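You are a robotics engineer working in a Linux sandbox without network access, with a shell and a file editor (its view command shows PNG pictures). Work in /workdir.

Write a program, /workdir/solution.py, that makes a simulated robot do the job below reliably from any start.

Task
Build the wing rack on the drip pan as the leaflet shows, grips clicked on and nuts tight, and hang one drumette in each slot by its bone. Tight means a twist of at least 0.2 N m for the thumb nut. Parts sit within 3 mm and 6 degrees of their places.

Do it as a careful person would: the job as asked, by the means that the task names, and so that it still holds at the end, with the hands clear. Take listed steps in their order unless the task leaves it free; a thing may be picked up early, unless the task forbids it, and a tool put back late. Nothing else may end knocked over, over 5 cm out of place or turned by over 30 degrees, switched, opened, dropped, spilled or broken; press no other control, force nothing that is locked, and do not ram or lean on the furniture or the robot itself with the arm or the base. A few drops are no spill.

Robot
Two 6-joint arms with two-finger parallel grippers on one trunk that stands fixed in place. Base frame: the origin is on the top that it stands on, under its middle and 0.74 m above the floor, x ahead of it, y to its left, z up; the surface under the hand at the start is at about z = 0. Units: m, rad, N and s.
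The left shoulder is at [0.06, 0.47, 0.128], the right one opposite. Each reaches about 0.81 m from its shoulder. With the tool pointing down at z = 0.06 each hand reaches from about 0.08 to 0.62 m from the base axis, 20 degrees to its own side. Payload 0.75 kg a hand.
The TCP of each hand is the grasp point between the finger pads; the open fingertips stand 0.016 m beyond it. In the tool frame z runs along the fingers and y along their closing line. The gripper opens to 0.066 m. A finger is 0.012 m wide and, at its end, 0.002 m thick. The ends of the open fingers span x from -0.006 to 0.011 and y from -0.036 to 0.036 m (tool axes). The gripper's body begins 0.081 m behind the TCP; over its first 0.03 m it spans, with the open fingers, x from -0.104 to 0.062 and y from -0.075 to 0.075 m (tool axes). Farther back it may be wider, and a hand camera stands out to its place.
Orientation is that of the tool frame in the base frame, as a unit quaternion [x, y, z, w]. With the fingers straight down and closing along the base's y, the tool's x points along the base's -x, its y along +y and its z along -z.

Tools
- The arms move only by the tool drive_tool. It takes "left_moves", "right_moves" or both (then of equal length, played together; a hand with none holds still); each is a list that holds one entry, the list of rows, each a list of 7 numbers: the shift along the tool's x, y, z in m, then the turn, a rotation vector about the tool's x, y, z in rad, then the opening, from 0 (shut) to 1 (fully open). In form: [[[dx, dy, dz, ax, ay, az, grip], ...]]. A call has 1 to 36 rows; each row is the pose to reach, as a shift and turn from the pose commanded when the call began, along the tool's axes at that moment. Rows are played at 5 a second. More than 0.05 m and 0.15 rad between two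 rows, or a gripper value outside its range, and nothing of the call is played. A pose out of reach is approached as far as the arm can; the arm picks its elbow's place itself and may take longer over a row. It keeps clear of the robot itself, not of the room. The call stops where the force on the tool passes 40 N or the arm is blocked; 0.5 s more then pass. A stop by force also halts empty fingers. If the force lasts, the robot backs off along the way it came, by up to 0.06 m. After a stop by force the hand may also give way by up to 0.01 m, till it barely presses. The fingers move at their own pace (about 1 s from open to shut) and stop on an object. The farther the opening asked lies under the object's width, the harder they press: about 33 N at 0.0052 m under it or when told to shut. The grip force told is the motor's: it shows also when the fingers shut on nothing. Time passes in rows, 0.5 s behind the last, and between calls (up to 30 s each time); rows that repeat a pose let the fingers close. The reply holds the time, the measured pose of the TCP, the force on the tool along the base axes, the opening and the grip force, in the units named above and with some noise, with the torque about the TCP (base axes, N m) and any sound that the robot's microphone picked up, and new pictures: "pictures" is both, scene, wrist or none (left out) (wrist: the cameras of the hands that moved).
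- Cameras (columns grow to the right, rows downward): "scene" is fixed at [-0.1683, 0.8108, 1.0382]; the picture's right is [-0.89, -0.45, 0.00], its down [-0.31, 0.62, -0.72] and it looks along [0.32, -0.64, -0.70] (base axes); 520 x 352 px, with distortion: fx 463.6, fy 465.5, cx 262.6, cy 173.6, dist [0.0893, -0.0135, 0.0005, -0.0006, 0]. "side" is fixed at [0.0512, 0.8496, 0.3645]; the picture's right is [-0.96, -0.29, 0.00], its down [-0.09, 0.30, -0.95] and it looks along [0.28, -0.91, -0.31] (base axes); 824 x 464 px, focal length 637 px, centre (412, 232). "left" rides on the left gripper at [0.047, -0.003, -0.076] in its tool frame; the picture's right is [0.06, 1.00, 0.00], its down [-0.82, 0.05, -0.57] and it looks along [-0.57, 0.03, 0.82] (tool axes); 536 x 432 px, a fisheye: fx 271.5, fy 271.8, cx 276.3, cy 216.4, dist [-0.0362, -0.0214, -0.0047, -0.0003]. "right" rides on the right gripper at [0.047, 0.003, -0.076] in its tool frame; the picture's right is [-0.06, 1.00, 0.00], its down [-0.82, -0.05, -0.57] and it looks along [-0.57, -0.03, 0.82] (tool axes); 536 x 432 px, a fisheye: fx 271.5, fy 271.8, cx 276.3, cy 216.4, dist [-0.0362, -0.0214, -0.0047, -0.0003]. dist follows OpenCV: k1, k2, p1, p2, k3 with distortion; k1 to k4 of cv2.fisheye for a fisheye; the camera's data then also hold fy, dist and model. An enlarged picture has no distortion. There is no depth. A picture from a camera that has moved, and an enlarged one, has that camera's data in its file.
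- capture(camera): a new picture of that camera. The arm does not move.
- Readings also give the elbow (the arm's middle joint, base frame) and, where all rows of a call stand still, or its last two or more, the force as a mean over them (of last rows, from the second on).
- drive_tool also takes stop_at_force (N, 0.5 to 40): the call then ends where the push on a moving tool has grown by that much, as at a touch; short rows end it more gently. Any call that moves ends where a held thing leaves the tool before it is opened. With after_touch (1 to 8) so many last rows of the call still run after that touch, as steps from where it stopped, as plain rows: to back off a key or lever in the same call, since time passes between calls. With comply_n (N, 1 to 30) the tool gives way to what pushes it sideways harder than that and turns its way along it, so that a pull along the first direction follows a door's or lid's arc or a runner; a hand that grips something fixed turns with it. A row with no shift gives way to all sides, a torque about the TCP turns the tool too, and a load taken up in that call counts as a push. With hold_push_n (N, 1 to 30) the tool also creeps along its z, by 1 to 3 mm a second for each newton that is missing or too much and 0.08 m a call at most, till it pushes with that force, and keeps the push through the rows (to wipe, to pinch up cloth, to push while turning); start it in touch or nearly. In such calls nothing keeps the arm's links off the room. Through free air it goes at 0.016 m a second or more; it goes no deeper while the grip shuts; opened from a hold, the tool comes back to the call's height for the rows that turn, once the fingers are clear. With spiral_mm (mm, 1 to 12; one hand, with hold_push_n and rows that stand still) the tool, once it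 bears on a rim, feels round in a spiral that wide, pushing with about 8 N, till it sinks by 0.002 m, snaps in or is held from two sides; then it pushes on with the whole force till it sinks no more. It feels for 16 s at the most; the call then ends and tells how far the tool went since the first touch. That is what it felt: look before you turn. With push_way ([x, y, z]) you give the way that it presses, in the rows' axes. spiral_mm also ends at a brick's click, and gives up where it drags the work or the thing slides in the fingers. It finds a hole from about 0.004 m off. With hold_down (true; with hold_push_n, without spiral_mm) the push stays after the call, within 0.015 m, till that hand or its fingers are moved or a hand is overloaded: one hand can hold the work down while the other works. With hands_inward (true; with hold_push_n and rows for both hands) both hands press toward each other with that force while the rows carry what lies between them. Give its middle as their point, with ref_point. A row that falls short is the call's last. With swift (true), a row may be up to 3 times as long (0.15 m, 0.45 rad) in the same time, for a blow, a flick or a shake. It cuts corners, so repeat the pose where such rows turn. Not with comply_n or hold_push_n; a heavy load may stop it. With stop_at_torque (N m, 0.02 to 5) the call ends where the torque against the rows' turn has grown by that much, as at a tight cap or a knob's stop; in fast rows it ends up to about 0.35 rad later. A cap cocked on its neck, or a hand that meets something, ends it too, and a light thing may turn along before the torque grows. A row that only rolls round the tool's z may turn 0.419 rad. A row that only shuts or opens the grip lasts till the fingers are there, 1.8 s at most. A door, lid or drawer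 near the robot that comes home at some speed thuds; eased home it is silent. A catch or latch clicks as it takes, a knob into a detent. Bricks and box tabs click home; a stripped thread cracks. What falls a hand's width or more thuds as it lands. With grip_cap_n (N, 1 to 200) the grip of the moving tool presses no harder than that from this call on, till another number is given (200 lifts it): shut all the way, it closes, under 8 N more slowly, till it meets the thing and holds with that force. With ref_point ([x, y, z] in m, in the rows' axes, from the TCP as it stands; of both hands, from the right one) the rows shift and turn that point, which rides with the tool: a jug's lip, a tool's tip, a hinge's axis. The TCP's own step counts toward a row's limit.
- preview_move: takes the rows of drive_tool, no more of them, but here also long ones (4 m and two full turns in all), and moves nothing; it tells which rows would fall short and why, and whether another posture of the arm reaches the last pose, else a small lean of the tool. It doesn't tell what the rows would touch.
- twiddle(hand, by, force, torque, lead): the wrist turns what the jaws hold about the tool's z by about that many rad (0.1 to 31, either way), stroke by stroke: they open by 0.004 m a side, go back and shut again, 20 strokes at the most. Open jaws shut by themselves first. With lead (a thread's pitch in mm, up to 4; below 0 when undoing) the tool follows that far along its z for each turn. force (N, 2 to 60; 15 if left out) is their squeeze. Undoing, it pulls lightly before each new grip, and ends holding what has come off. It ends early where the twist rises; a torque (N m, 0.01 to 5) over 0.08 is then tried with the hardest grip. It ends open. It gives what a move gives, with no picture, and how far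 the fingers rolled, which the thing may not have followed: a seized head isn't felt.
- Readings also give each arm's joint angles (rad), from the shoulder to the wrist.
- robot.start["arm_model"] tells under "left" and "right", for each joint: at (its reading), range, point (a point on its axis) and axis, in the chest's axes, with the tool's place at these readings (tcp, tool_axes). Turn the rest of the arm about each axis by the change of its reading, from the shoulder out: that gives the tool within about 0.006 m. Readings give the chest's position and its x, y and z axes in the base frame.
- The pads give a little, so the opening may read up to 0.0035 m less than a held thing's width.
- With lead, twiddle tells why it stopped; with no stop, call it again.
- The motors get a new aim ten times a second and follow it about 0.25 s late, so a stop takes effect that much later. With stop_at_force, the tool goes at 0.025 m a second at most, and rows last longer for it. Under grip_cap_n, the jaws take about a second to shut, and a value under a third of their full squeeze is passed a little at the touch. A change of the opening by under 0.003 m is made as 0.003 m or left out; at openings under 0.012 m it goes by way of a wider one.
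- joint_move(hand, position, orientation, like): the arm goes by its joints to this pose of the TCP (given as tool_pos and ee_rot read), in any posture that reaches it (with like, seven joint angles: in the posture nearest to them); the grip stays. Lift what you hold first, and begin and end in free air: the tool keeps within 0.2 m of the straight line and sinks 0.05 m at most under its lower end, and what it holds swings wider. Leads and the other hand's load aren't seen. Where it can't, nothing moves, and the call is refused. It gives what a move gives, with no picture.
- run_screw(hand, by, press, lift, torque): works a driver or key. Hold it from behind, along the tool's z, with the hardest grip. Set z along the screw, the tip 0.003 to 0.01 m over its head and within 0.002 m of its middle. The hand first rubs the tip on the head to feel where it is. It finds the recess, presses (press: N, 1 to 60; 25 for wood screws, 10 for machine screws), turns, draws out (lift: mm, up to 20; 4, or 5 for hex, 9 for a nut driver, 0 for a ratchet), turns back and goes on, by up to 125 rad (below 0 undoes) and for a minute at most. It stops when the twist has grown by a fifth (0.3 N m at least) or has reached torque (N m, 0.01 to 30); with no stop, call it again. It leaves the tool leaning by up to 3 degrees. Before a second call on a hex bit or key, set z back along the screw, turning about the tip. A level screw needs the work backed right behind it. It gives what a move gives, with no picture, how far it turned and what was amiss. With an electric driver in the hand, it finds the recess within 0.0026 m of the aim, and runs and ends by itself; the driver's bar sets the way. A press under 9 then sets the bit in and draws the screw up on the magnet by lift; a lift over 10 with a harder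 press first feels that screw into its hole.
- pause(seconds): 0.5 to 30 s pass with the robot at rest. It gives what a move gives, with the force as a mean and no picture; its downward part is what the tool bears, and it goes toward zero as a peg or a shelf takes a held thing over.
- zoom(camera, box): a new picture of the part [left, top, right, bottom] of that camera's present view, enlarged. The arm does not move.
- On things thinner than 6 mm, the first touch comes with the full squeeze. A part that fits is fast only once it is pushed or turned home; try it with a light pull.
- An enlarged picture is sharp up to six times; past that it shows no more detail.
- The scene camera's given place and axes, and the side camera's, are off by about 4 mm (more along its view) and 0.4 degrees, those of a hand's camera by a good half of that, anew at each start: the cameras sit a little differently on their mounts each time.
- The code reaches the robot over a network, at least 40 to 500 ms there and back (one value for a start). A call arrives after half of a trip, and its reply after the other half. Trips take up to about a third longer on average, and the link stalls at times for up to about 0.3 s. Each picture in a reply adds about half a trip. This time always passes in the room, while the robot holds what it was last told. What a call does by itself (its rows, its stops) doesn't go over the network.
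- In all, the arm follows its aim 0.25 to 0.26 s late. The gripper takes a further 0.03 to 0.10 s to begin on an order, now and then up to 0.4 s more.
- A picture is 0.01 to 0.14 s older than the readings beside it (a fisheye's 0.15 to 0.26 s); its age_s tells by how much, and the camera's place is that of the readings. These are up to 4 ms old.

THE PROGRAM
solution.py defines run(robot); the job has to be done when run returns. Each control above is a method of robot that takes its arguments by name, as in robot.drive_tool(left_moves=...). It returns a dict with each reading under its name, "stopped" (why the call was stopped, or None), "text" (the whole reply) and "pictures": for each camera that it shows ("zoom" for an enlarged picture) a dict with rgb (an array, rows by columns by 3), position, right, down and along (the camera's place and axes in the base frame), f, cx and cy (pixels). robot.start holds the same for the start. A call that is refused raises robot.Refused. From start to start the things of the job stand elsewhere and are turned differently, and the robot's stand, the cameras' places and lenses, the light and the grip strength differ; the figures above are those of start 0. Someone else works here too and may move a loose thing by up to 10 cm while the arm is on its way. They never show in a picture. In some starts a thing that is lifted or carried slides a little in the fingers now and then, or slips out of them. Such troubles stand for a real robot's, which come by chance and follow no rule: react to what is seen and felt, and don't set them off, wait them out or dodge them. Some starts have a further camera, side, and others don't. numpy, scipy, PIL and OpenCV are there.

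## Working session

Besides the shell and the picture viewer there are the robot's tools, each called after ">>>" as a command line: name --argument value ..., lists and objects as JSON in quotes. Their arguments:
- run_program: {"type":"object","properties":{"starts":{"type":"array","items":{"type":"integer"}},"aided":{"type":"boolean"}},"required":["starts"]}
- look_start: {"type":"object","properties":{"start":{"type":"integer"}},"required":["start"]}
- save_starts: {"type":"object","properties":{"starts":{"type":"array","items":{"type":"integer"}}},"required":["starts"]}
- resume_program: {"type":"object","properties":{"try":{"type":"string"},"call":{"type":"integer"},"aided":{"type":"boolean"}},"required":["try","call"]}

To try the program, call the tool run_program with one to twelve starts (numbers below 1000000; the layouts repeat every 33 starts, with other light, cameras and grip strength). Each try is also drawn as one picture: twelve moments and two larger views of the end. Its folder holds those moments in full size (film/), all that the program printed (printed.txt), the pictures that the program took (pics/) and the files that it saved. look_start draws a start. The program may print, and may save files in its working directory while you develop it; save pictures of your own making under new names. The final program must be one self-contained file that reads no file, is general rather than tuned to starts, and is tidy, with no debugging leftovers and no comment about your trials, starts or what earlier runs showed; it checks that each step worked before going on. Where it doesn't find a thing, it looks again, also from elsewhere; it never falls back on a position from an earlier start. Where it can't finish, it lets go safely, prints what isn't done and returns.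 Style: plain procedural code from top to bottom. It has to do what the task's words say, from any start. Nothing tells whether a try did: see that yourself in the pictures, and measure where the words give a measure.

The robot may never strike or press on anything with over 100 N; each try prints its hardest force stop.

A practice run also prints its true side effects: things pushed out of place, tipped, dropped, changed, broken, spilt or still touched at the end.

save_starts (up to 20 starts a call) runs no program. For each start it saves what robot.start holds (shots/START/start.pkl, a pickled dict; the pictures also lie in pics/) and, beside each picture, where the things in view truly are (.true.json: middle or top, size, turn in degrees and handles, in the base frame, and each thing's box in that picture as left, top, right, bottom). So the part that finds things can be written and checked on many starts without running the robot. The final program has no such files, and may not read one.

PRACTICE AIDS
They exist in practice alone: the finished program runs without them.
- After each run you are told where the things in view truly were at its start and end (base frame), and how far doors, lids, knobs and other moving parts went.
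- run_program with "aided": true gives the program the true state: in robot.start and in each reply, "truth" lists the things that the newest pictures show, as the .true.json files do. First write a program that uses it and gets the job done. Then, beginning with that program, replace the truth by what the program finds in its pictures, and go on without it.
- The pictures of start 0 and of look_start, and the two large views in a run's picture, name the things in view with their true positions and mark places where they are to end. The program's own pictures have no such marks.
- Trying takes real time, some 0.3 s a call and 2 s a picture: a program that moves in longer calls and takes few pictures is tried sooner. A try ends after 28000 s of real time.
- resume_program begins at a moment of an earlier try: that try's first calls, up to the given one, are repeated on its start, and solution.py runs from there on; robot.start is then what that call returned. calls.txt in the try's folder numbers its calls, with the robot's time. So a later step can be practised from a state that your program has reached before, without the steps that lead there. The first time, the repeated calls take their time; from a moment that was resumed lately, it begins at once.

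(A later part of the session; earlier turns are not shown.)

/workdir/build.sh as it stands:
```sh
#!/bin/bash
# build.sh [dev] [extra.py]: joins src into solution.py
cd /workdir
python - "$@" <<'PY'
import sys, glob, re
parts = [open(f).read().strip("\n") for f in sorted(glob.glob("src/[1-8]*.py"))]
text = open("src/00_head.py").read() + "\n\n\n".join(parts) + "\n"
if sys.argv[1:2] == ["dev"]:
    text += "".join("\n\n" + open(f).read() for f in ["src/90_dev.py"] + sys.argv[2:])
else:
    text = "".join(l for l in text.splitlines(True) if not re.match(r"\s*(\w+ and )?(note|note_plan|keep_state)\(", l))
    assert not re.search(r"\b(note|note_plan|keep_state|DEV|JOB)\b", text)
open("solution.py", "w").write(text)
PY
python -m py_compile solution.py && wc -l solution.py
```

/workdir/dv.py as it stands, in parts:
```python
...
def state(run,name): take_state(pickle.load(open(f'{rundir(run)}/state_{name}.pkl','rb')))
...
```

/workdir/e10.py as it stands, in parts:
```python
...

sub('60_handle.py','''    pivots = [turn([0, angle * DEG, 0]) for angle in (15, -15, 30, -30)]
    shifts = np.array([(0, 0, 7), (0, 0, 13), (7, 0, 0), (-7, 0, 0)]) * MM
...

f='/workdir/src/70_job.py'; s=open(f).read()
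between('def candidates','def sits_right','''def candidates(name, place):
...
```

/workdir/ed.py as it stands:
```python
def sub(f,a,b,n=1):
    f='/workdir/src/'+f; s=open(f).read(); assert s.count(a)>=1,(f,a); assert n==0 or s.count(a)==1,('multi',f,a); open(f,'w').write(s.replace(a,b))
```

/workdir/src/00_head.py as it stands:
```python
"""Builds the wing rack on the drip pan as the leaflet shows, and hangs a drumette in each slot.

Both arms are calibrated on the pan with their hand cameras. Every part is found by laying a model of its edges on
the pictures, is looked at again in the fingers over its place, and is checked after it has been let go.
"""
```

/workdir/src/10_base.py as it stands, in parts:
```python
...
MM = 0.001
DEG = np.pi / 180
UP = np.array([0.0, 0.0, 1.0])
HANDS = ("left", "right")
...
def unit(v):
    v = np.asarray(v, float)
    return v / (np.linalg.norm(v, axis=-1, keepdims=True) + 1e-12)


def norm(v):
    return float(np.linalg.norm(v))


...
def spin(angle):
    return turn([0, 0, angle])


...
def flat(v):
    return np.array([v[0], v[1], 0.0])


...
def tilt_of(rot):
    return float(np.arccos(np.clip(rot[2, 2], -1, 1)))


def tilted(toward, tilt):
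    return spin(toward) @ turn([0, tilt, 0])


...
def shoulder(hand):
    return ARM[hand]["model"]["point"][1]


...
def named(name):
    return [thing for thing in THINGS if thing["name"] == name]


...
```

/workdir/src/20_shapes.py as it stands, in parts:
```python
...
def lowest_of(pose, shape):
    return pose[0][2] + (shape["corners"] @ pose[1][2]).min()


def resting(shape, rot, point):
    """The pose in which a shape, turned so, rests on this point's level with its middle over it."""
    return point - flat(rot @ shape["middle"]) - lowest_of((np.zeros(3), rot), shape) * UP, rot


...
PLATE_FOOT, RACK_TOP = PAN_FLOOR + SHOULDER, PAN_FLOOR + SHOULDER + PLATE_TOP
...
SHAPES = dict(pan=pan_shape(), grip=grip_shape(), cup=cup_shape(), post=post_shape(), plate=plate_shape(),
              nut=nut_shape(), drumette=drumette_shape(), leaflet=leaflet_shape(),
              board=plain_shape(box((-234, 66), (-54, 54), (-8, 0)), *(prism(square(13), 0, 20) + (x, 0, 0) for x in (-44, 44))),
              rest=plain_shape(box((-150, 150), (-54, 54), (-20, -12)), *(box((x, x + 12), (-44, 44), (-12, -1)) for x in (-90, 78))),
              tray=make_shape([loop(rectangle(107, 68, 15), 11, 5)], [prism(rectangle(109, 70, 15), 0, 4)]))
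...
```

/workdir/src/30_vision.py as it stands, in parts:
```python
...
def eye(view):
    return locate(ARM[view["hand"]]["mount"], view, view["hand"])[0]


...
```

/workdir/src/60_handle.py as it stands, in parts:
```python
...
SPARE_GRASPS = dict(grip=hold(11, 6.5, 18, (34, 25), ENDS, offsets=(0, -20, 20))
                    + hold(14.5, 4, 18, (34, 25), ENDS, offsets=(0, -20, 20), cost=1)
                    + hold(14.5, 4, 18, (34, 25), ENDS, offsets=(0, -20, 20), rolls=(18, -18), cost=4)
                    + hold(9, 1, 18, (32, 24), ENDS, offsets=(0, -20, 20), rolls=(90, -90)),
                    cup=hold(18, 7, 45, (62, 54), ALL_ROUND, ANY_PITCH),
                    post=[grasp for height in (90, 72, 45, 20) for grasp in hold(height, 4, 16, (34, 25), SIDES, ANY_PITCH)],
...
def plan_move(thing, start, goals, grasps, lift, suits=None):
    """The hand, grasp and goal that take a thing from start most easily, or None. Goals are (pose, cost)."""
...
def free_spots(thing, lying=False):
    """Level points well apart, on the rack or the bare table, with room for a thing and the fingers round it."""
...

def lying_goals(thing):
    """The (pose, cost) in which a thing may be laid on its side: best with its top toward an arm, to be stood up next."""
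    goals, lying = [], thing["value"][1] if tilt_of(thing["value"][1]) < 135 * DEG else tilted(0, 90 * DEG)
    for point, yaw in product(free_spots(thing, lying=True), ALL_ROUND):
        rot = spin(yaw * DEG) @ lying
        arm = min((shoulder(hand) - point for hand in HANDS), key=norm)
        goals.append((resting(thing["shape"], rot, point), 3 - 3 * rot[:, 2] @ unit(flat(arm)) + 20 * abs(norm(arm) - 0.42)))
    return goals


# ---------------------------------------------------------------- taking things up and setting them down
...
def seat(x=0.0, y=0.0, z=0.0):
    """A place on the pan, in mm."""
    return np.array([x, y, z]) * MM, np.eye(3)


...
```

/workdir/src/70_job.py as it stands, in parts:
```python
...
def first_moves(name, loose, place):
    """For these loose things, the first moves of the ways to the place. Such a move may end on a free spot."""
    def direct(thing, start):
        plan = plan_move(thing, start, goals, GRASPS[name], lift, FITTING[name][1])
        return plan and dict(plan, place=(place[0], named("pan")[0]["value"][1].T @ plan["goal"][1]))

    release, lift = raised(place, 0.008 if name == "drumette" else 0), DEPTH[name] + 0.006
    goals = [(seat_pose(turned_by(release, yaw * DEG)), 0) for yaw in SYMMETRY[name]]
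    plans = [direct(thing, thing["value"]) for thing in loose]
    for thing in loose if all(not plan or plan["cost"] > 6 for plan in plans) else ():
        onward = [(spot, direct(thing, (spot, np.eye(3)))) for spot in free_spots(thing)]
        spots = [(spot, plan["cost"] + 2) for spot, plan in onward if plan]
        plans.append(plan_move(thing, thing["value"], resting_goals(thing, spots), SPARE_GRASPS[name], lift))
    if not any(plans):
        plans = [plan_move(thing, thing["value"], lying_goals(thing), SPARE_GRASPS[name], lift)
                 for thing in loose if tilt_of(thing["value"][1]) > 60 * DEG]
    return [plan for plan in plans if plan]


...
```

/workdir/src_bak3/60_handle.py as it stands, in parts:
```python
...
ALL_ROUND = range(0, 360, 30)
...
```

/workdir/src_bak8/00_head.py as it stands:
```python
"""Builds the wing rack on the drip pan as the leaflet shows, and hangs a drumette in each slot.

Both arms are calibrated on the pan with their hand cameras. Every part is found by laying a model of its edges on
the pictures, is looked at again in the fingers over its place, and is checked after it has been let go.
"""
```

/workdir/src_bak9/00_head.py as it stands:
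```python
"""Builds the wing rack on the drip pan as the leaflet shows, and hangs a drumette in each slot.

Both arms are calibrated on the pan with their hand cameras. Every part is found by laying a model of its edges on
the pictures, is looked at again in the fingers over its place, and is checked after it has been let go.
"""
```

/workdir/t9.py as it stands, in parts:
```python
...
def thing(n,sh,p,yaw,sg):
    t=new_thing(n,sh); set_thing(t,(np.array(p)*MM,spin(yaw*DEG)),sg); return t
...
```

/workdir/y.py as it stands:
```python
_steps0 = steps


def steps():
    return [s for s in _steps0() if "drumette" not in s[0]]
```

>>> resume_program --try "043_start248" --call 445

```text
start 248: the program ran to its end; ended at 1124 s after 77 calls; force stops 0; side effects: none; picture: runs/044_start248/film.png
truly, at the start (base frame, m): drip pan middle [0.373, -0.04, 0.019], turned -90.0 degrees; steam cup middle [0.276, -0.536, 0.014], turned -142.0 degrees; rack post middle [0.413, -0.235, 0.07], turned -90.0 degrees; rack post middle [0.501, -0.235, 0.07], turned -90.0 degrees; slotted rack plate middle [0.336, 0.17, 0.03], turned -89.0 degrees; glazed drumette middle [0.286, 0.361, 0.047], turned 89.0 degrees; glazed drumette middle [0.284, 0.298, 0.047], turned 156.0 degrees; glazed drumette middle [0.351, 0.358, 0.047], turned -137.0 degrees; glazed drumette middle [0.351, 0.296, 0.047], turned -70.0 degrees; glazed drumette middle [0.418, 0.357, 0.047], turned -3.0 degrees; glazed drumette middle [0.417, 0.296, 0.047], turned 64.0 degrees; glazed drumette middle [0.272, -0.358, 0.047], turned 121.0 degrees; glazed drumette middle [0.272, -0.421, 0.047], turned -172.0 degrees; glazed drumette middle [0.338, -0.359, 0.047], turned -105.0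 degrees; glazed drumette middle [0.339, -0.421, 0.047], turned -38.0 degrees; glazed drumette middle [0.405, -0.359, 0.047], turned 29.0 degrees
truly, at the end (base frame, m): drip pan middle [0.25, -0.044, 0.019], turned -88.0 degrees; steam cup middle [0.249, -0.045, 0.018], turned -49.0 degrees; rack post middle [0.114, -0.049, 0.066], turned 1.0 degrees; rack post middle [0.386, -0.039, 0.066], turned 2.0 degrees; slotted rack plate middle [0.249, -0.044, 0.121], turned -88.0 degrees; glazed drumette middle [0.286, 0.361, 0.047], turned 89.0 degrees; glazed drumette middle [0.284, 0.298, 0.047], turned 156.0 degrees; glazed drumette middle [0.351, 0.358, 0.047], turned -137.0 degrees; glazed drumette middle [0.351, 0.296, 0.047], turned -70.0 degrees; glazed drumette middle [0.418, 0.357, 0.047], turned -3.0 degrees; glazed drumette middle [0.417, 0.296, 0.047], turned 64.0 degrees; glazed drumette middle [0.272, -0.359, 0.047], turned 121.0 degrees; glazed drumette middle [0.272, -0.421, 0.047], turned -172.0 degrees; glazed drumette middle [0.338, -0.36, 0.047], turned -105.0 degrees; glazed drumette middle [0.339, -0.421, 0.047], turned -38.0 degrees; glazed drumette middle [0.405, -0.359, 0.047], turned 29.0 degrees
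resuming [('/workdir/runs/043_start248/log.txt', 'fit104_101')]
Trouble: no nut can be taken hold of
Trouble: no nut can be taken hold of
Trouble: no nut can be taken hold of
Trouble: no nut can be taken hold of
Trouble: no nut can be taken hold of
Trouble: no nut can be taken hold of
Trouble: no nut can be taken hold of
Trouble: no nut can be taken hold of
Trouble: no nut can be taken hold of
Trouble: no nut can be taken hold of
Not done: nut 2
```

>>> resume_program --try "042_start239" --call 413

```text
start 239: the program ran to its end; ended at 1425 s after 163 calls; force stops 0; side effects: none; picture: runs/045_start239/film.png
truly, at the start (base frame, m): drip pan middle [0.373, -0.04, 0.019], turned -90.0 degrees; steam cup middle [0.136, -0.046, 0.014], turned -18.0 degrees; rack post middle [0.39, -0.246, 0.07], turned -89.0 degrees; rack post middle [0.478, -0.245, 0.07], turned -89.0 degrees; slotted rack plate middle [0.375, 0.152, 0.03], turned -90.0 degrees; glazed drumette middle [0.363, 0.34, 0.047], turned 117.0 degrees; glazed drumette middle [0.39, 0.284, 0.047], turned -176.0 degrees; glazed drumette middle [0.422, 0.368, 0.047], turned -109.0 degrees; glazed drumette middle [0.45, 0.313, 0.047], turned -42.0 degrees; glazed drumette middle [0.482, 0.398, 0.047], turned 25.0 degrees; glazed drumette middle [0.509, 0.343, 0.047], turned 92.0 degrees; glazed drumette middle [0.299, -0.381, 0.047], turned 97.0 degrees; glazed drumette middle [0.274, -0.438, 0.047], turned 164.0 degrees; glazed drumette middle [0.359, -0.408, 0.047], turned -129.0 degrees; glazed drumette middle [0.335, -0.465, 0.047], turned -62.0 degrees; glazed drumette middle [0.42, -0.435, 0.047], turned 5.0 degrees
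truly, at the end (base frame, m): drip pan middle [0.247, -0.049, 0.019], turned -86.0 degrees; steam cup middle [0.247, -0.048, 0.018], turned -42.0 degrees; rack post middle [0.383, -0.04, 0.066], turned 4.0 degrees; rack post middle [0.112, -0.057, 0.066], turned 2.0 degrees; slotted rack plate middle [0.248, -0.049, 0.121], turned -87.0 degrees; glazed drumette middle [0.363, 0.34, 0.047], turned 117.0 degrees; glazed drumette middle [0.39, 0.284, 0.047], turned -176.0 degrees; glazed drumette middle [0.422, 0.368, 0.047], turned -109.0 degrees; glazed drumette middle [0.45, 0.313, 0.047], turned -42.0 degrees; glazed drumette middle [0.482, 0.398, 0.047], turned 25.0 degrees; glazed drumette middle [0.509, 0.343, 0.047], turned 92.0 degrees; glazed drumette middle [0.299, -0.381, 0.047], turned 97.0 degrees; glazed drumette middle [0.274, -0.438, 0.047], turned 164.0 degrees; glazed drumette middle [0.359, -0.408, 0.047], turned -129.0 degrees; glazed drumette middle [0.335, -0.465, 0.047], turned -62.0 degrees; glazed drumette middle [0.42, -0.435, 0.047], turned 5.0 degrees
resuming [('/workdir/runs/042_start239/log.txt', 'fit094_96')]
Trouble: no nut can be taken hold of
Trouble: no nut can be taken hold of
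Trouble: no nut can be taken hold of
Trouble: no nut can be taken hold of
Trouble: no nut can be taken hold of
Trouble: no nut can be taken hold of
Trouble: no nut can be taken hold of
Trouble: no nut can be taken hold of
Trouble: no nut can be taken hold of
Trouble: no nut can be taken hold of
Not done: nut 2
```

```bash
cd /workdir; for r in 044_start248 045_start239; do grep -v "best nut" runs/$r/log.txt | sed -e 's/  */ /g' | cut -c1-170 | head -24; tail -2 runs/$r/log.txt; done
```

```text
 445 855.5 STEP nut 2
 453 872.1 sighting nut 0.50 0.67 181 [ 54.1 -335.9 0.6] lean [-56.7 -1.6 0. ]
 453 872.1 sighting nut 0.32 0.26 174 [ 151. -150.5 119.5] lean [ 6.9 -47.4 0. ]
 453 872.1 sighting nut 0.19 0.29 206 [ 156.1 -175.2 127.3] lean [18.3 32.3 -0. ]
 458 889.4 fit 006_1 nut 0.51 d[-0. -0. -0.] r[ 0.1 -0. -9.6] 
 458 889.4 inspected nut True [ 53.9 -327.2 16.6] lean [ -85.3 -158.3 0. ] low 0.53
 458 889.4 state noplan458
 458 889.4 TROUBLE no nut can be taken hold of
 464 907.8 fit 008_2 nut 0.51 d[-0. 0. 0.] r[-0. -0. -8.9] 
 464 907.8 inspected nut True [ 54. -327.1 16.8] lean [ 134.3 -119.6 0. ] low 0.73
 464 907.8 state noplan464
 464 907.8 TROUBLE no nut can be taken hold of
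 471 932.7 fit 010_3 nut 0.49 d[-0. 0. -0.] r[-0.1 -0. -3.8] 
 471 932.7 inspected nut True [ 54. -327.2 16.7] lean [ 103.2 -147.4 0. ] low 0.68
 471 932.7 state noplan471
 471 932.7 TROUBLE no nut can be taken hold of
 478 958.5 fit 012_4 nut 0.52 d[-0. -0. 0.1] r[ 0.1 0. -11.1] 
 478 958.5 inspected nut True [ 54. -327.3 16.9] lean [ 88.7 -156.5 0. ] low 0.86
 478 958.5 state noplan478
 478 958.5 TROUBLE no nut can be taken hold of
 485 984.3 fit 014_5 nut 0.50 d[0. 0. 0.] r[-0. 0. -3.1] 
 485 984.3 inspected nut True [ 53.9 -327.5 16.5] lean [ 137.4 -116. 0. ] low 0.48
 485 984.3 state noplan485
 485 984.3 TROUBLE no nut can be taken hold of
 522 1123.5 end real 320.95 cpu 51.80 rss 155
 522 1123.5 state end
 413 933.5 STEP nut 1
 417 940.6 sighting nut 0.37 0.51 219 [204.2 -69.4 24.8] lean [ 81.1 154.3 -0. ]
 417 940.6 sighting nut 0.27 0.38 175 [234.7 -82.4 6. ] lean [ 6.8 -54.8 0. ]
 417 940.6 sighting nut 0.26 0.36 149 [135.7 -63.7 18.1] lean [37.1 43.3 -0. ]
 417 940.6 sighting nut 0.30 0.34 189 [ 205.5 -131. 125.4] lean [ 14.8 -81.1 0. ]
 417 940.6 sighting nut 0.26 0.49 95 [207.1 -49.1 106.9] lean [-43. -0.7 0. ]
 417 940.6 sighting nut 0.26 0.34 147 [ 150.2 -123.6 122.7] lean [ 1.7 -61.5 0. ]
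 421 955.0 fit 004_1 nut 0.55 d[-0.3 0.1 -2.2] r[-0.1 -0.1 -0. ] 
 421 955.0 inspected nut True [204.6 -69.7 5.3] lean [-0.1 -0.1 0. ] low 5.31
 421 955.0 plan nut right cost 1.33 open 42.00 width 26.20 tool [ 0. 0. -10.] [ 0. -0. -10.] from [ 433.5 -221.7 9.4] to [-136. 0. 114.]
 423 978.2 fit 005_2 nut 0.61 d[-0.4 -0.5 0.6] r[-0.5 0.2 -3.2] 
 428 987.5 take nut miss [ 0.6 -0.1 -0.1] width 24.60 force 25.10 moved [-1. -0.2 -0.9]
 429 989.7 state holding
 432 996.5 fit 007_3 plate 0.61 d[0.4 0.9 1.1] r[-0.1 0. -0.1] 
 432 996.5 fit 007_4 nut 0.70 d[-0.3 0.8 -0.8] r[ 0.1 -0.2 0. ] post 0.40 d[-0.3 -0.1 -0. ] r[ 0.1 -0.2 0. ] plate 0.59 d[-0. -0. 1.] r[-0.1 0. -0. ] 
 440 1010.9 enter nut miss [ 0.3 -0.1 2. ] off [-0.2 0.8 9.4] depth 14.00 turn [ 0.4 0.2 -0.1]
 441 1012.0 sink [-0.2 1.2 7.9]
 442 1013.4 home nut off [-0.2 -0. 5.8] [0.0, -0.2, 6.5]
 446 1021.4 stroke 1.40 [-0.2 0.1 2.2] [ 0.2 0.3 -1.8] 0.07 25.60
 450 1030.3 stroke 1.40 [ 0. -0.2 0.9] [-0.1 -0.3 -1.4] 0.04 25.10
 453 1037.5 stroke 1.40 [-0.1 -0.4 1.2] [ 0.2 -1.2 -1.9] 0.04 25.70
 456 1044.8 stroke 1.40 [0.1 0.5 1.8] [-0.4 -0.5 -2.3] 0.02 25.70
 460 1053.5 stroke 1.40 [ 0.2 -0. 2.2] [ 0.5 -0.5 -3.1] 0.08 25.20
 463 1060.7 stroke 1.40 [-0. -0.5 2.8] [ 0.4 0.1 -3. ] 0.07 25.70
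 576 1424.6 end real 820.92 cpu 161.90 rss 209
 576 1424.6 state end
```

```bash
cd /workdir && cat > /tmp/p.py <<'EOF'
from ed import sub
sub('60_handle.py', '''    """The (pose, cost) in which a thing may be laid on its side: best with its top toward an arm, to be stood up next."""
    goals, lying = [], thing["value"][1] if tilt_of(thing["value"][1]) < 135 * DEG else tilted(0, 90 * DEG)
    for point, yaw in product(free_spots(thing, lying=True), ALL_ROUND):
        rot = spin(yaw * DEG) @ lying
        arm = min((shoulder(hand) - point for hand in HANDS), key=norm)
        goals.append((resting(thing["shape"], rot, point), 3 - 3 * rot[:, 2] @ unit(flat(arm)) + 20 * abs(norm(arm) - 0.42)))
    return goals
''', '''    """The (pose, cost) in which a fallen thing may be laid down: best with its top toward an arm, to be stood up next."""
    goals, now = [], thing["value"][1]
    ways = [(now, 0)] if tilt_of(now) < 135 * DEG else [(tilted(0, 90 * DEG), 0), (now, 10)]
    for point, yaw, (lying, cost) in product(free_spots(thing, lying=True), ALL_ROUND, ways):
        rot, arm = spin(yaw * DEG) @ lying, min((shoulder(hand) - point for hand in HANDS), key=norm)
        cost += 3 - 3 * rot[:, 2] @ unit(flat(arm)) + 20 * abs(norm(arm) - 0.42)
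        goals.append((resting(thing["shape"], rot, point), cost))
    return goals
''')
EOF
PYTHONPATH=. python /tmp/p.py; cat > t110.py <<'EOF'
import dv
from dv import *
dv.keep_state=lambda n:None
def chain(run,st,name,xy,rot,place,z=0):
    state(run,st); t=[t for t in named(name) if not t['seat']][0]; t.update(lost=False,inspected=True,hand=None,tried=[],shape=SHAPES[name])
    if xy is not None: t['value']=resting(t['shape'],rot,np.array([*xy,z])*MM)
    print('--',run,name,xy,'tilt %.0f'%(tilt_of(t['value'][1])/DEG))
    for k in range(5):
        t0=time.time(); P=first_moves(name,[t],place)
        if not P: print('   no plan'); return
        p=min(P,key=lambda p:p['cost']); print('   %s cost %.1f'%(p['hand'],p['cost']),'tool',p['first'][1][:,2],p['last'][1][:,2],'to',p['goal'][0]*1000,'tilt %.0f'%(tilt_of(p['goal'][1])/DEG),'PLACE' if p['place'] else '','t%.0f'%(time.time()-t0),flush=True)
        if p['place']: return
        t['value']=p['goal'] if tilt_of(p['goal'][1])>50*DEG else resting(t['shape'],np.eye(3),flat(p['goal'][0])+max(0,lowest_of(p['goal'],t['shape']))*UP)
if __name__=='__main__':
    pl=seat(136,0,RACK_TOP); U=tilted(0,np.pi)
    chain('044_start248','noplan458','nut',None,None,pl)
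    for xy in ((150,-230),(330,-160),(460,-100),(300,-290)): chain('044_start248','noplan458','nut',xy,U,pl)
    chain('044_start248','noplan458','nut',(330,-40),U,pl,114)
    chain('044_start248','noplan458','nut',(330,-100),U,pl,4)
    chain('044_start248','noplan458','nut',(330,-100),np.eye(3),pl,4)
    chain('044_start248','noplan458','nut',(330,-85),np.eye(3),pl,4)
EOF
timeout 560 python t110.py
```

```text
-- 044_start248 nut None tilt 180
   right cost 19.1 tool [ 0.01 -0.5  -0.87] [-0.43 -0.26 -0.87] to [156.04 -47.17 130.24] tilt 180  t5
   left cost 11.3 tool [ 0.02 -0.64 -0.77] [-0.38 -0.66 -0.64] to [344.03 -32.87 127.32] tilt 90  t13
   right cost 10.1 tool [ 0.17  0.3  -0.94] [-0.66  0.38 -0.64] to [342.35 -41.44 116.9 ] tilt 20  t2
   right cost 2.0 tool [ 0.  0. -1.] [-0. -0. -1.] to [383.87 -38.33 114.16] tilt 0 PLACE t0
-- 044_start248 nut (150, -230) tilt 180
   right cost 12.6 tool [-0.5   0.   -0.87] [-0.75  0.43 -0.5 ] to [347.06 -44.16 127.32] tilt 90  t2
   right cost 8.5 tool [ 0.56 -0.32 -0.77] [ 0.43 -0.25 -0.87] to [ 107.55 -233.59    2.74] tilt 20  t3
   right cost 1.8 tool [ 0.  0. -1.] [-0. -0. -1.] to [383.87 -38.33 114.16] tilt 0 PLACE t0
-- 044_start248 nut (330, -160) tilt 180
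   right cost 17.8 tool [ 0.    0.17 -0.98] [-0.15 -0.09 -0.98] to [156.04 -47.14 130.2 ] tilt 180  t3
   right cost 17.2 tool [-0.  0. -1.] [-0.  0. -1.] to [156.04 -47.14 130.2 ] tilt 180  t12
   right cost 17.2 tool [-0.  0. -1.] [-0.  0. -1.] to [156.04 -47.14 130.2 ] tilt 180  t12
   right cost 17.2 tool [-0.  0. -1.] [-0.  0. -1.] to [156.04 -47.14 130.2 ] tilt 180  t12
   right cost 17.2 tool [-0.  0. -1.] [-0.  0. -1.] to [156.04 -47.14 130.2 ] tilt 180  t12
-- 044_start248 nut (460, -100) tilt 180
   right cost 17.5 tool [ 0.  0. -1.] [-0.  0. -1.] to [156.04 -47.14 130.2 ] tilt 180  t2
   left cost 11.3 tool [ 0.   -0.64 -0.77] [-0.38 -0.66 -0.64] to [344.03 -32.87 127.32] tilt 90  t9
   right cost 10.1 tool [ 0.17  0.3  -0.94] [-0.66  0.38 -0.64] to [342.35 -41.44 116.9 ] tilt 20  t2
   right cost 2.0 tool [ 0.  0. -1.] [-0. -0. -1.] to [383.87 -38.33 114.16] tilt 0 PLACE t0
-- 044_start248 nut (300, -290) tilt 180
   no plan
-- 044_start248 nut (330, -40) tilt 180
   right cost 16.7 tool [-0.34  0.   -0.94] [-0.47  0.81 -0.34] to [344.03 -47.19 127.32] tilt 90  t8
   left cost 10.7 tool [ 0.25 -0.43 -0.87] [-0.32 -0.56 -0.77] to [341.31 -37.58 116.9 ] tilt 20  t2
   right cost 2.0 tool [ 0.  0. -1.] [-0. -0. -1.] to [383.87 -38.33 114.16] tilt 0 PLACE t0
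-- 044_start248 nut (330, -100) tilt 180
   right cost 20.2 tool [ 0.    0.5  -0.87] [ 0.43  0.25 -0.87] to [156.04 -47.14 130.2 ] tilt 180  t11
   right cost 17.2 tool [-0. -0. -1.] [-0. -0. -1.] to [156.04 -47.14 130.2 ] tilt 180  t12
   right cost 17.2 tool [-0. -0. -1.] [-0. -0. -1.] to [156.04 -47.14 130.2 ] tilt 180  t12
   right cost 17.2 tool [-0. -0. -1.] [-0. -0. -1.] to [156.04 -47.14 130.2 ] tilt 180  t12
   right cost 17.2 tool [-0. -0. -1.] [-0. -0. -1.] to [156.04 -47.14 130.2 ] tilt 180  t12
-- 044_start248 nut (330, -100) tilt 0
   right cost 6.8 tool [ 0.    0.5  -0.87] [-0.25  0.43 -0.87] to [ 110. -235.    0.] tilt 0  t5
   right cost 1.8 tool [ 0.  0. -1.] [-0. -0. -1.] to [383.87 -38.33 114.16] tilt 0 PLACE t0
-- 044_start248 nut (330, -85) tilt 0
   right cost 8.1 tool [ 0.    0.64 -0.77] [ 0.    0.64 -0.77] to [ 455. -130.    0.] tilt 0  t8
   right cost 1.8 tool [ 0.  0. -1.] [-0. -0. -1.] to [383.87 -38.33 114.16] tilt 0 PLACE t0
```

```bash
cd /workdir && cat > /tmp/p.py <<'EOF'
from ed import sub
sub('60_handle.py', '''def lying_goals(thing):
    """The (pose, cost) in which a fallen thing may be laid down: best with its top toward an arm, to be stood up next."""
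    goals, now = [], thing["value"][1]
    ways = [(now, 0)] if tilt_of(now) < 135 * DEG else [(tilted(0, 90 * DEG), 0), (now, 10)]
    for point, yaw, (lying, cost) in product(free_spots(thing, lying=True), ALL_ROUND, ways):
        rot, arm = spin(yaw * DEG) @ lying, min((shoulder(hand) - point for hand in HANDS), key=norm)
        cost += 3 - 3 * rot[:, 2] @ unit(flat(arm)) + 20 * abs(norm(arm) - 0.42)
        goals.append((resting(thing["shape"], rot, point), cost))
    return goals
''', '''def lying_goals(thing, on_side):
    """The (pose, cost) in which a fallen thing may be laid down: best with its top toward an arm, to be stood up next."""
    goals, (pos, lying) = [], thing["value"]
    if on_side and tilt_of(lying) > 135 * DEG:
        lying = tilted(0, 90 * DEG)
    for point, yaw in product(free_spots(thing, lying=True), ALL_ROUND):
        rot, arm = spin(yaw * DEG) @ lying, min((shoulder(hand) - point for hand in HANDS), key=norm)
        cost = 3 - 3 * rot[:, 2] @ unit(flat(arm)) + 20 * abs(norm(arm) - 0.42)
        if on_side or norm(point - pos) > 0.06:
            goals.append((resting(thing["shape"], rot, point), cost))
    return goals
''')
sub('70_job.py', '''    if not any(plans):
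        plans = [plan_move(thing, thing["value"], lying_goals(thing), SPARE_GRASPS[name], lift)
                 for thing in loose if tilt_of(thing["value"][1]) > 60 * DEG]
''', '''    for on_side, tilt in ((True, 60), (False, 135)):
        if not any(plans):
            plans = [plan_move(thing, thing["value"], lying_goals(thing, on_side), SPARE_GRASPS[name], lift)
                     for thing in loose if tilt_of(thing["value"][1]) > tilt * DEG]
''')
EOF
PYTHONPATH=. python /tmp/p.py; sed -i 's/^    for xy in ((150,-230),(330,-160),(460,-100),(300,-290)): chain/    for xy in ((330,-160),(460,-100)): chain/; /(330,-100),np.eye/d; /(330,-85),np.eye/d; /(330,-40),U/d' t110.py; timeout 560 python t110.py; ./build.sh dev y.py
```

```text
-- 044_start248 nut None tilt 180
   right cost 9.1 tool [ 0.01 -0.5  -0.87] [-0.43 -0.26 -0.87] to [156.04 -47.17 130.24] tilt 180  t5
   left cost 11.3 tool [ 0.02 -0.64 -0.77] [-0.38 -0.66 -0.64] to [344.03 -32.87 127.32] tilt 90  t7
   right cost 10.1 tool [ 0.17  0.3  -0.94] [-0.66  0.38 -0.64] to [342.35 -41.44 116.9 ] tilt 20  t2
   right cost 2.0 tool [ 0.  0. -1.] [-0. -0. -1.] to [383.87 -38.33 114.16] tilt 0 PLACE t0
-- 044_start248 nut (330, -160) tilt 180
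   right cost 7.8 tool [ 0.    0.17 -0.98] [-0.15 -0.09 -0.98] to [156.04 -47.14 130.2 ] tilt 180  t4
   left cost 17.7 tool [ 0.17 -0.3  -0.94] [-0.47 -0.81 -0.34] to [344.03 -32.87 127.32] tilt 90  t11
   right cost 10.1 tool [ 0.17  0.3  -0.94] [-0.66  0.38 -0.64] to [342.35 -41.44 116.9 ] tilt 20  t2
   right cost 2.0 tool [ 0.  0. -1.] [-0. -0. -1.] to [383.87 -38.33 114.16] tilt 0 PLACE t0
-- 044_start248 nut (460, -100) tilt 180
   right cost 7.5 tool [ 0.  0. -1.] [-0.  0. -1.] to [156.04 -47.14 130.2 ] tilt 180  t3
   left cost 11.3 tool [ 0.   -0.64 -0.77] [-0.38 -0.66 -0.64] to [344.03 -32.87 127.32] tilt 90  t7
   right cost 10.1 tool [ 0.17  0.3  -0.94] [-0.66  0.38 -0.64] to [342.35 -41.44 116.9 ] tilt 20  t2
   right cost 2.0 tool [ 0.  0. -1.] [-0. -0. -1.] to [383.87 -38.33 114.16] tilt 0 PLACE t0
-- 044_start248 nut (330, -100) tilt 180
   right cost 10.2 tool [ 0.    0.5  -0.87] [ 0.43  0.25 -0.87] to [156.04 -47.14 130.2 ] tilt 180  t13
   right cost 17.8 tool [-0.17  0.3  -0.94] [-0.47  0.81 -0.34] to [344.03 -47.19 127.32] tilt 90  t10
   left cost 10.7 tool [ 0.25 -0.43 -0.87] [-0.32 -0.56 -0.77] to [341.31 -37.58 116.9 ] tilt 20  t3
   right cost 2.0 tool [ 0.  0. -1.] [-0. -0. -1.] to [383.87 -38.33 114.16] tilt 0 PLACE t0
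2588 solution.py
```

```bash
cd /workdir && ls && cat build.sh && wc -l src/*.py && ls runs | tail -20
```

```text
__pycache__
ba.py
ba1.pkl
build.sh
cal.pkl
cal_007_start0.pkl
cal_007_start4.pkl
cal_b0.pkl
cal_b4.pkl
cam.py
cl.py
dr.py
dv.py
e1.py
e10.py
e11.py
e4.py
e9.py
ed.py
edge.py
explore2.py
explore3.py
explore_head.py
fakebot.py
fv.py
kin.py
ld.py
lg.sh
lgs.sh
mont.py
ms.py
nutcases.pkl
pics
probe.py
rp.py
runs
shots
sl.py
sm.py
solution.py
src
src_bak1
src_bak2
src_bak3
src_bak4
src_bak5
src_bak6
src_bak7
src_bak8
src_bak9
st.py
st2.py
start0
t1.py
t10.py
t100.py
t101.py
t102.py
t103.py
t104.py
t105.py
t106.py
t107.py
t108.py
t109.py
t11.py
t110.py
t12.py
t13.py
t14.py
t15.py
t16.py
t17.py
t18.py
t19.py
t2.py
t20.py
t21.py
t22.py
t23.py
t24.py
t25.py
t26.py
t27.py
t28.py
t29.py
t3.py
t30.py
t31.py
t32.py
t33.py
t4.py
t40.py
t41.py
t42.py
t43.py
t44.py
t45.py
t46.py
t5.py
t50.py
t51.py
t52.py
t53.py
t54.py
t55.py
t56.py
t57.py
t6.py
t60.py
t61.py
t62.py
t63.py
t64.py
t7.py
t70.py
t71.py
t72.py
t73.py
t74.py
t75.py
t76.py
t8.py
t80.py
t81.py
t82.py
t83.py
t84.py
t85.py
t9.py
t90.py
t91.py
t92.py
t93.py
t94.py
t95.py
t96.py
t97.py
t98.py
t99.py
v
x.py
y.py
#!/bin/bash
# build.sh [dev] [extra.py]: joins src into solution.py
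cd /workdir
python - "$@" <<'PY'
import sys, glob, re
parts = [open(f).read().strip("\n") for f in sorted(glob.glob("src/[1-8]*.py"))]
text = open("src/00_head.py").read() + "\n\n\n".join(parts) + "\n"
if sys.argv[1:2] == ["dev"]:
    text += "".join("\n\n" + open(f).read() for f in ["src/90_dev.py"] + sys.argv[2:])
else:
    text = "".join(l for l in text.splitlines(True) if not re.match(r"\s*(\w+ and )?(note|note_plan|keep_state)\(", l))
    assert not re.search(r"\b(note|note_plan|keep_state|DEV|JOB)\b", text)
open("solution.py", "w").write(text)
PY
python -m py_compile solution.py && wc -l solution.py
     5 src/00_head.py
   341 src/10_base.py
   232 src/20_shapes.py
   276 src/30_vision.py
   319 src/40_motion.py
    23 src/45_setup.py
   438 src/50_find.py
   452 src/60_handle.py
   287 src/70_job.py
    64 src/80_main.py
   126 src/90_dev.py
  2563 total
042_start233
042_start234
042_start235
042_start236
042_start237
042_start238
042_start239
043_start240
043_start241
043_start242
043_start243
043_start244
043_start245
043_start246
043_start247
043_start248
043_start249
044_start248
045_start239
off0
```

```bash
cd /workdir && cat y.py && ./build.sh dev y.py && cat src/00_head.py src/10_base.py
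```

```text
_steps0 = steps


def steps():
    return [s for s in _steps0() if "drumette" not in s[0]]
2588 solution.py
"""Builds the wing rack on the drip pan as the leaflet shows, and hangs a drumette in each slot.

Both arms are calibrated on the pan with their hand cameras. Every part is found by laying a model of its edges on
the pictures, is looked at again in the fingers over its place, and is checked after it has been let go.
"""
from functools import lru_cache
from itertools import product

import cv2
import numpy as np
from scipy.spatial import ConvexHull
from scipy.spatial.transform import Rotation

MM = 0.001
DEG = np.pi / 180
UP = np.array([0.0, 0.0, 1.0])
HANDS = ("left", "right")
ALL_ROUND = range(0, 360, 30)
PAD = np.array([0.0, 0.0, 0.006])   # the point in the tool frame about which a held thing may pivot
RANDOM = np.random.default_rng(0)

LINK = {}     # the robot and its latest readings
ARM = {}      # per hand: joint model, calibration, what it was told last
BELIEF = {}   # all estimated poses and offsets, with their joint covariance
THINGS = []   # the estimates that stand for things on the table
FIXTURES = []  # (pose, shape) of what never moves


# ---------------------------------------------------------------- geometry

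def unit(v):
    v = np.asarray(v, float)
    return v / (np.linalg.norm(v, axis=-1, keepdims=True) + 1e-12)


def norm(v):
    return float(np.linalg.norm(v))


def skew(v):
    return np.array([[0, -v[2], v[1]], [v[2], 0, -v[0]], [-v[1], v[0], 0.0]])


def turn(vector):
    return cv2.Rodrigues(np.asarray(vector, float))[0]


def turn_vector(rot):
    return Rotation.from_matrix(rot).as_rotvec()


def spin(angle):
    return turn([0, 0, angle])


def wrap(angle, period=2 * np.pi):
    return (angle + period / 2) % period - period / 2


def ramp(value, zero, one):
    return np.clip((value - zero) / (one - zero), 0, 1)


def bearing(v):
    return float(np.arctan2(v[1], v[0]))


def flat(v):
    return np.array([v[0], v[1], 0.0])


def turn_onto(a, b):
    """The rotation vector of the shortest turn from direction a to direction b."""
    axis = np.cross(a, b)
    return unit(axis) * np.arctan2(norm(axis), np.dot(a, b))


def orthonormal(rot):
    u, _, vt = np.linalg.svd(rot)
    return u @ vt


def compose(a, b):
    return a[0] + a[1] @ b[0], a[1] @ b[1]


def inverse(a):
    return -a[1].T @ a[0], a[1].T


def turned_by(pose, yaw):
    return pose[0], pose[1] @ spin(yaw)


def raised(pose, height):
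    return pose[0] + height * UP, pose[1]


def tilt_of(rot):
    return float(np.arccos(np.clip(rot[2, 2], -1, 1)))


def tilted(toward, tilt):
    return spin(toward) @ turn([0, tilt, 0])


def pointing_down(yaw, pitch=0.0):
    """Tool axes. At yaw 0 the camera side faces -x; a positive pitch swings the fingers away from it."""
    return spin(yaw) @ np.diag([-1.0, 1.0, -1.0]) @ turn([0, -pitch, 0])


def yaw_and_lean(rot):
    lean = turn_onto(-UP, rot[:, 2])
    return bearing(-(turn(-lean) @ rot)[:, 0]), lean


# ---------------------------------------------------------------- kinematics

JOINTS = [0, 1, 3, 4, 5, 6]
WRIST_TO_TCP = 0.2
UPPER_ARM, FOREARM, WRIST_REACH = 0.306, 0.3, 0.599
ELBOW_ROOM = 0.07   # how far outward of its shoulder an elbow may swing: a wall may stand there


def forward(hand, q):
    """Tool position and axes, and each joint's axis and a point on it."""
    model = ARM[hand]["model"]
    rot, shift, axes, points = np.eye(3), np.zeros(3), [], []
    for axis, point, change in zip(model["axis"], model["point"], q - model["at"]):
        axes.append(rot @ axis)
        points.append(rot @ point + shift)
        step = turn(axis * change)
        shift = shift + rot @ (point - step @ point)
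        rot = rot @ step
    return rot @ model["tcp"] + shift, rot @ model["rot"], np.array(axes), np.array(points)


def jacobian(axes, points, about):
    return np.vstack([np.cross(axes, about - points).T, axes.T])


def solve_joints(hand, pose, q):
    for _ in range(40):
        pos, rot, axes, points = forward(hand, q)
        error = np.r_[pose[0] - pos, turn_vector(pose[1] @ rot.T)]
        if np.abs(error).max() < 2e-6:
            break
        jac = jacobian(axes, points, pos)
        step = np.linalg.solve(jac.T @ jac + 1e-6 * np.eye(6), jac.T @ error)
        q = q + step * min(1.0, 0.3 / (np.abs(step).max() + 1e-12))
    return q


def read_pose(hand):
    reading = LINK["reading"]
    return np.array(reading[hand + "_tool_pos"]), Rotation.from_quat(reading[hand + "_ee_rot"]).as_matrix()


def read_joints(hand):
    return solve_joints(hand, read_pose(hand), np.array(LINK["reading"][hand + "_joint angles"])[JOINTS])


def opening(hand):
    return LINK["reading"][hand + "_grip_width"]


def tool_pose(hand):
    """Where the tool truly is, by the readings and the calibration."""
    return forward(hand, read_joints(hand) + ARM[hand]["offsets"]["value"])[:2]


def other(hand):
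    return HANDS[hand == "left"]


def side_of(hand):
    return 1 if hand == "left" else -1


def shoulder(hand):
    return ARM[hand]["model"]["point"][1]


def wrist_of(hand, pose):
    return pose[0] - WRIST_TO_TCP * pose[1][:, 2] - shoulder(hand)


def reach_limits(hand, wrist):
    """The least and greatest level distance from the shoulder for a wrist at this height and bearing."""
    back = min(ELBOW_ROOM / max(-side_of(hand) * unit(flat(wrist))[1], 1e-6), 0.16)
    least = np.sqrt(max(FOREARM ** 2 - (wrist[2] - np.sqrt(UPPER_ARM ** 2 - back ** 2)) ** 2, 0)) - back
    return max(least, 0.125), np.sqrt(max(WRIST_REACH ** 2 - wrist[2] ** 2, 0.02))


def spare_reach(hand, pose):
    wrist = wrist_of(hand, pose)
    least, greatest = reach_limits(hand, wrist)
    return min(norm(wrist[:2]) - least, greatest - norm(wrist[:2]))


def within_reach(hand, pose):
    """The pose, shifted and swung toward or away from the shoulder as far as the arm needs that."""
    wrist = wrist_of(hand, pose)
    ahead = unit(flat(wrist))
    pos = pose[0] - flat(wrist) + np.clip(norm(wrist[:2]), *reach_limits(hand, wrist)) * ahead
    along, below = np.arcsin(bend_of(hand, (pos, pose[1])))
    swing = max(-33 * DEG - along, 0) - max(11 * DEG - below, 0) * (along > 0)
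    return pos, turn(swing * np.cross(ahead, UP)) @ pose[1]


def roll_of(hand, pose):
    """About how far the wrist has to roll for this pose."""
    return wrap(yaw_and_lean(pose[1])[0] - bearing(wrist_of(hand, pose)))


def bend_of(hand, pose):
    """How much the tool points along the forearm at this pose, and how much below it."""
    wrist = wrist_of(hand, pose)
    span = norm(wrist)
    slope = np.arcsin(wrist[2] / span) - np.arccos(min((FOREARM ** 2 + span ** 2 - UPPER_ARM ** 2) / (2 * FOREARM * span), 1))
    _, along, above = pose[1][:, 2] @ spin(bearing(wrist) - np.pi / 2) @ turn([slope, 0, 0])
    return np.clip([along, -above], -1, 1)


def can_reach(hand, pose):
    """A wrist that is bent upward or nearly straight would flip over on its way."""
    if spare_reach(hand, pose) < 0 or abs(roll_of(hand, pose)) > 160 * DEG:
        return False
    along, below = bend_of(hand, pose)
    return -0.515 < along < 0.94 and below > 0.2


# ---------------------------------------------------------------- cameras

def camera_pose(picture):
    axes = np.column_stack([picture["right"], picture["down"], picture["along"]])
    return np.array(picture["position"], float), orthonormal(axes)


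def to_pixels(lens, points):
    """Points in the camera's axes to pixels."""
    x, y, z = points[..., 0], points[..., 1], points[..., 2]
    if lens.get("model") == "fisheye":
        radius = np.hypot(x, y) + 1e-9
        angle = np.minimum(np.arctan2(radius, z), 1.35)
        k, square = lens["dist"], angle * angle
        scale = angle * (1 + square * (k[0] + square * (k[1] + square * (k[2] + square * k[3])))) / radius
    else:
        scale = 1 / np.maximum(z, 1e-4)
    return np.stack([lens["f"] * x * scale + lens["cx"], lens.get("fy", lens["f"]) * y * scale + lens["cy"]], -1)


def to_rays(lens, pixels):
    pixels = np.asarray(pixels, float)
    a = (pixels[..., 0] - lens["cx"]) / lens["f"]
    b = (pixels[..., 1] - lens["cy"]) / lens.get("fy", lens["f"])
    if lens.get("model") != "fisheye":
        return unit(np.stack([a, b, np.ones_like(a)], -1))
    bent, k = np.hypot(a, b) + 1e-9, lens["dist"]
    angle = bent
    for _ in range(10):
        square = np.minimum(angle, 1.35) ** 2
        angle = bent / (1 + square * (k[0] + square * (k[1] + square * (k[2] + square * k[3]))))
    return np.stack([a / bent * np.sin(angle), b / bent * np.sin(angle), np.cos(angle)], -1)


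# ---------------------------------------------------------------- what is believed

def new_estimate(sigma, **fields):
    size, count = len(BELIEF["cov"]), len(sigma)
    BELIEF["cov"] = np.pad(BELIEF["cov"], (0, count))
    estimate = dict(fields, index=np.arange(size, size + count))
    BELIEF["estimates"].append(estimate)
    forget(estimate, sigma)
    return estimate


def twists_of(pos, rot):
    """How small changes of a pose, given along the axes rot, move things in the base frame."""
    return np.block([[rot, skew(pos) @ rot], [np.zeros((3, 3)), rot]])


def forget(estimate, sigma, pivot=(0, 0, 0)):
    """Cut an estimate loose from all others and give it this uncertainty, its turns being about the pivot."""
    index, cov, root = estimate["index"], BELIEF["cov"], twists_of(pivot, np.eye(3)) * sigma
    cov[index, :] = cov[:, index] = 0
    cov[np.ix_(index, index)] = root @ root.T


def loosen(estimate, sigma):
    index = estimate["index"]
    BELIEF["cov"][index, index] += np.square(sigma)


def nudged(value, step):
    if isinstance(value, tuple):
        return value[0] + step[:3], turn(step[3:]) @ value[1]
    return value + step


def spread(xy, z=0.2, yaw=0.0, lean=0.1):
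    """Standard deviations of a pose, given in mm and degrees."""
    x, y = np.broadcast_to(xy, 2)
    return np.array([x * MM, y * MM, z * MM, lean * DEG, lean * DEG, max(yaw, 0.01) * DEG])


def new_thing(name, shape):
    THINGS.append(new_estimate(spread(1), name=name, shape=shape, value=None, hand=None, seat=None, plan=None,
                               tried=[], home=None, width=0.0, inspected=False, lost=False, clicked=False, pushed=False))


def named(name):
    return [thing for thing in THINGS if thing["name"] == name]


def seated(name):
    return [thing for thing in named(name) if thing["seat"]]


def on_pan(point):
    """A point of the base frame in the pan's."""
    pos, rot = named("pan")[0]["value"]
    return (point - pos) @ rot


def set_thing(thing, pose, sigma, hand=None):
    """Say where a thing is: in the base frame or, with hand, in that tool's frame."""
    thing["value"], thing["hand"] = (np.array(pose[0], float), pose[1]), hand
    forget(thing, sigma, PAD - pose[0] if hand else flat(pose[1] @ thing["shape"]["middle"]))


def pose_of(thing):
    return compose(tool_pose(thing["hand"]), thing["value"]) if thing["hand"] else thing["value"]


def spot_on(thing, x=0.0, y=0.0, z=0.0):
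    pos, rot = pose_of(thing)
    return pos + rot @ [x, y, z]


def middle_of(thing):
    return spot_on(thing, *thing["shape"]["middle"])


def heading(thing):
    return bearing(pose_of(thing)[1][:, 0])
```

>>> resume_program --try "043_start248" --call 445

```text
start 248: the program ran to its end; ended at 1260 s after 195 calls; force stops 0; side effects: none; picture: runs/046_start248/film.png
truly, at the start (base frame, m): drip pan middle [0.373, -0.04, 0.019], turned -90.0 degrees; steam cup middle [0.276, -0.536, 0.014], turned -142.0 degrees; rack post middle [0.413, -0.235, 0.07], turned -90.0 degrees; rack post middle [0.501, -0.235, 0.07], turned -90.0 degrees; slotted rack plate middle [0.336, 0.17, 0.03], turned -89.0 degrees; glazed drumette middle [0.286, 0.361, 0.047], turned 89.0 degrees; glazed drumette middle [0.284, 0.298, 0.047], turned 156.0 degrees; glazed drumette middle [0.351, 0.358, 0.047], turned -137.0 degrees; glazed drumette middle [0.351, 0.296, 0.047], turned -70.0 degrees; glazed drumette middle [0.418, 0.357, 0.047], turned -3.0 degrees; glazed drumette middle [0.417, 0.296, 0.047], turned 64.0 degrees; glazed drumette middle [0.272, -0.358, 0.047], turned 121.0 degrees; glazed drumette middle [0.272, -0.421, 0.047], turned -172.0 degrees; glazed drumette middle [0.338, -0.359, 0.047], turned -105.0 degrees; glazed drumette middle [0.339, -0.421, 0.047], turned -38.0 degrees; glazed drumette middle [0.405, -0.359, 0.047], turned 29.0 degrees
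truly, at the end (base frame, m): drip pan middle [0.25, -0.048, 0.019], turned -89.0 degrees; steam cup middle [0.249, -0.048, 0.018], turned -50.0 degrees; rack post middle [0.114, -0.05, 0.066], turned 0.0 degrees; rack post middle [0.385, -0.047, 0.066], turned -1.0 degrees; slotted rack plate middle [0.249, -0.049, 0.121], turned -90.0 degrees; glazed drumette middle [0.286, 0.361, 0.047], turned 89.0 degrees; glazed drumette middle [0.284, 0.298, 0.047], turned 156.0 degrees; glazed drumette middle [0.351, 0.358, 0.047], turned -137.0 degrees; glazed drumette middle [0.351, 0.296, 0.047], turned -70.0 degrees; glazed drumette middle [0.418, 0.357, 0.047], turned -3.0 degrees; glazed drumette middle [0.417, 0.296, 0.047], turned 64.0 degrees; glazed drumette middle [0.272, -0.359, 0.047], turned 121.0 degrees; glazed drumette middle [0.272, -0.421, 0.047], turned -172.0 degrees; glazed drumette middle [0.338, -0.36, 0.047], turned -105.0 degrees; glazed drumette middle [0.339, -0.421, 0.047], turned -38.0 degrees; glazed drumette middle [0.405, -0.359, 0.047], turned 29.0 degrees
resuming [('/workdir/runs/043_start248/log.txt', 'fit104_101')]
Trouble: a nut is not where it was
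The rack is built and all twelve drumettes hang.
```

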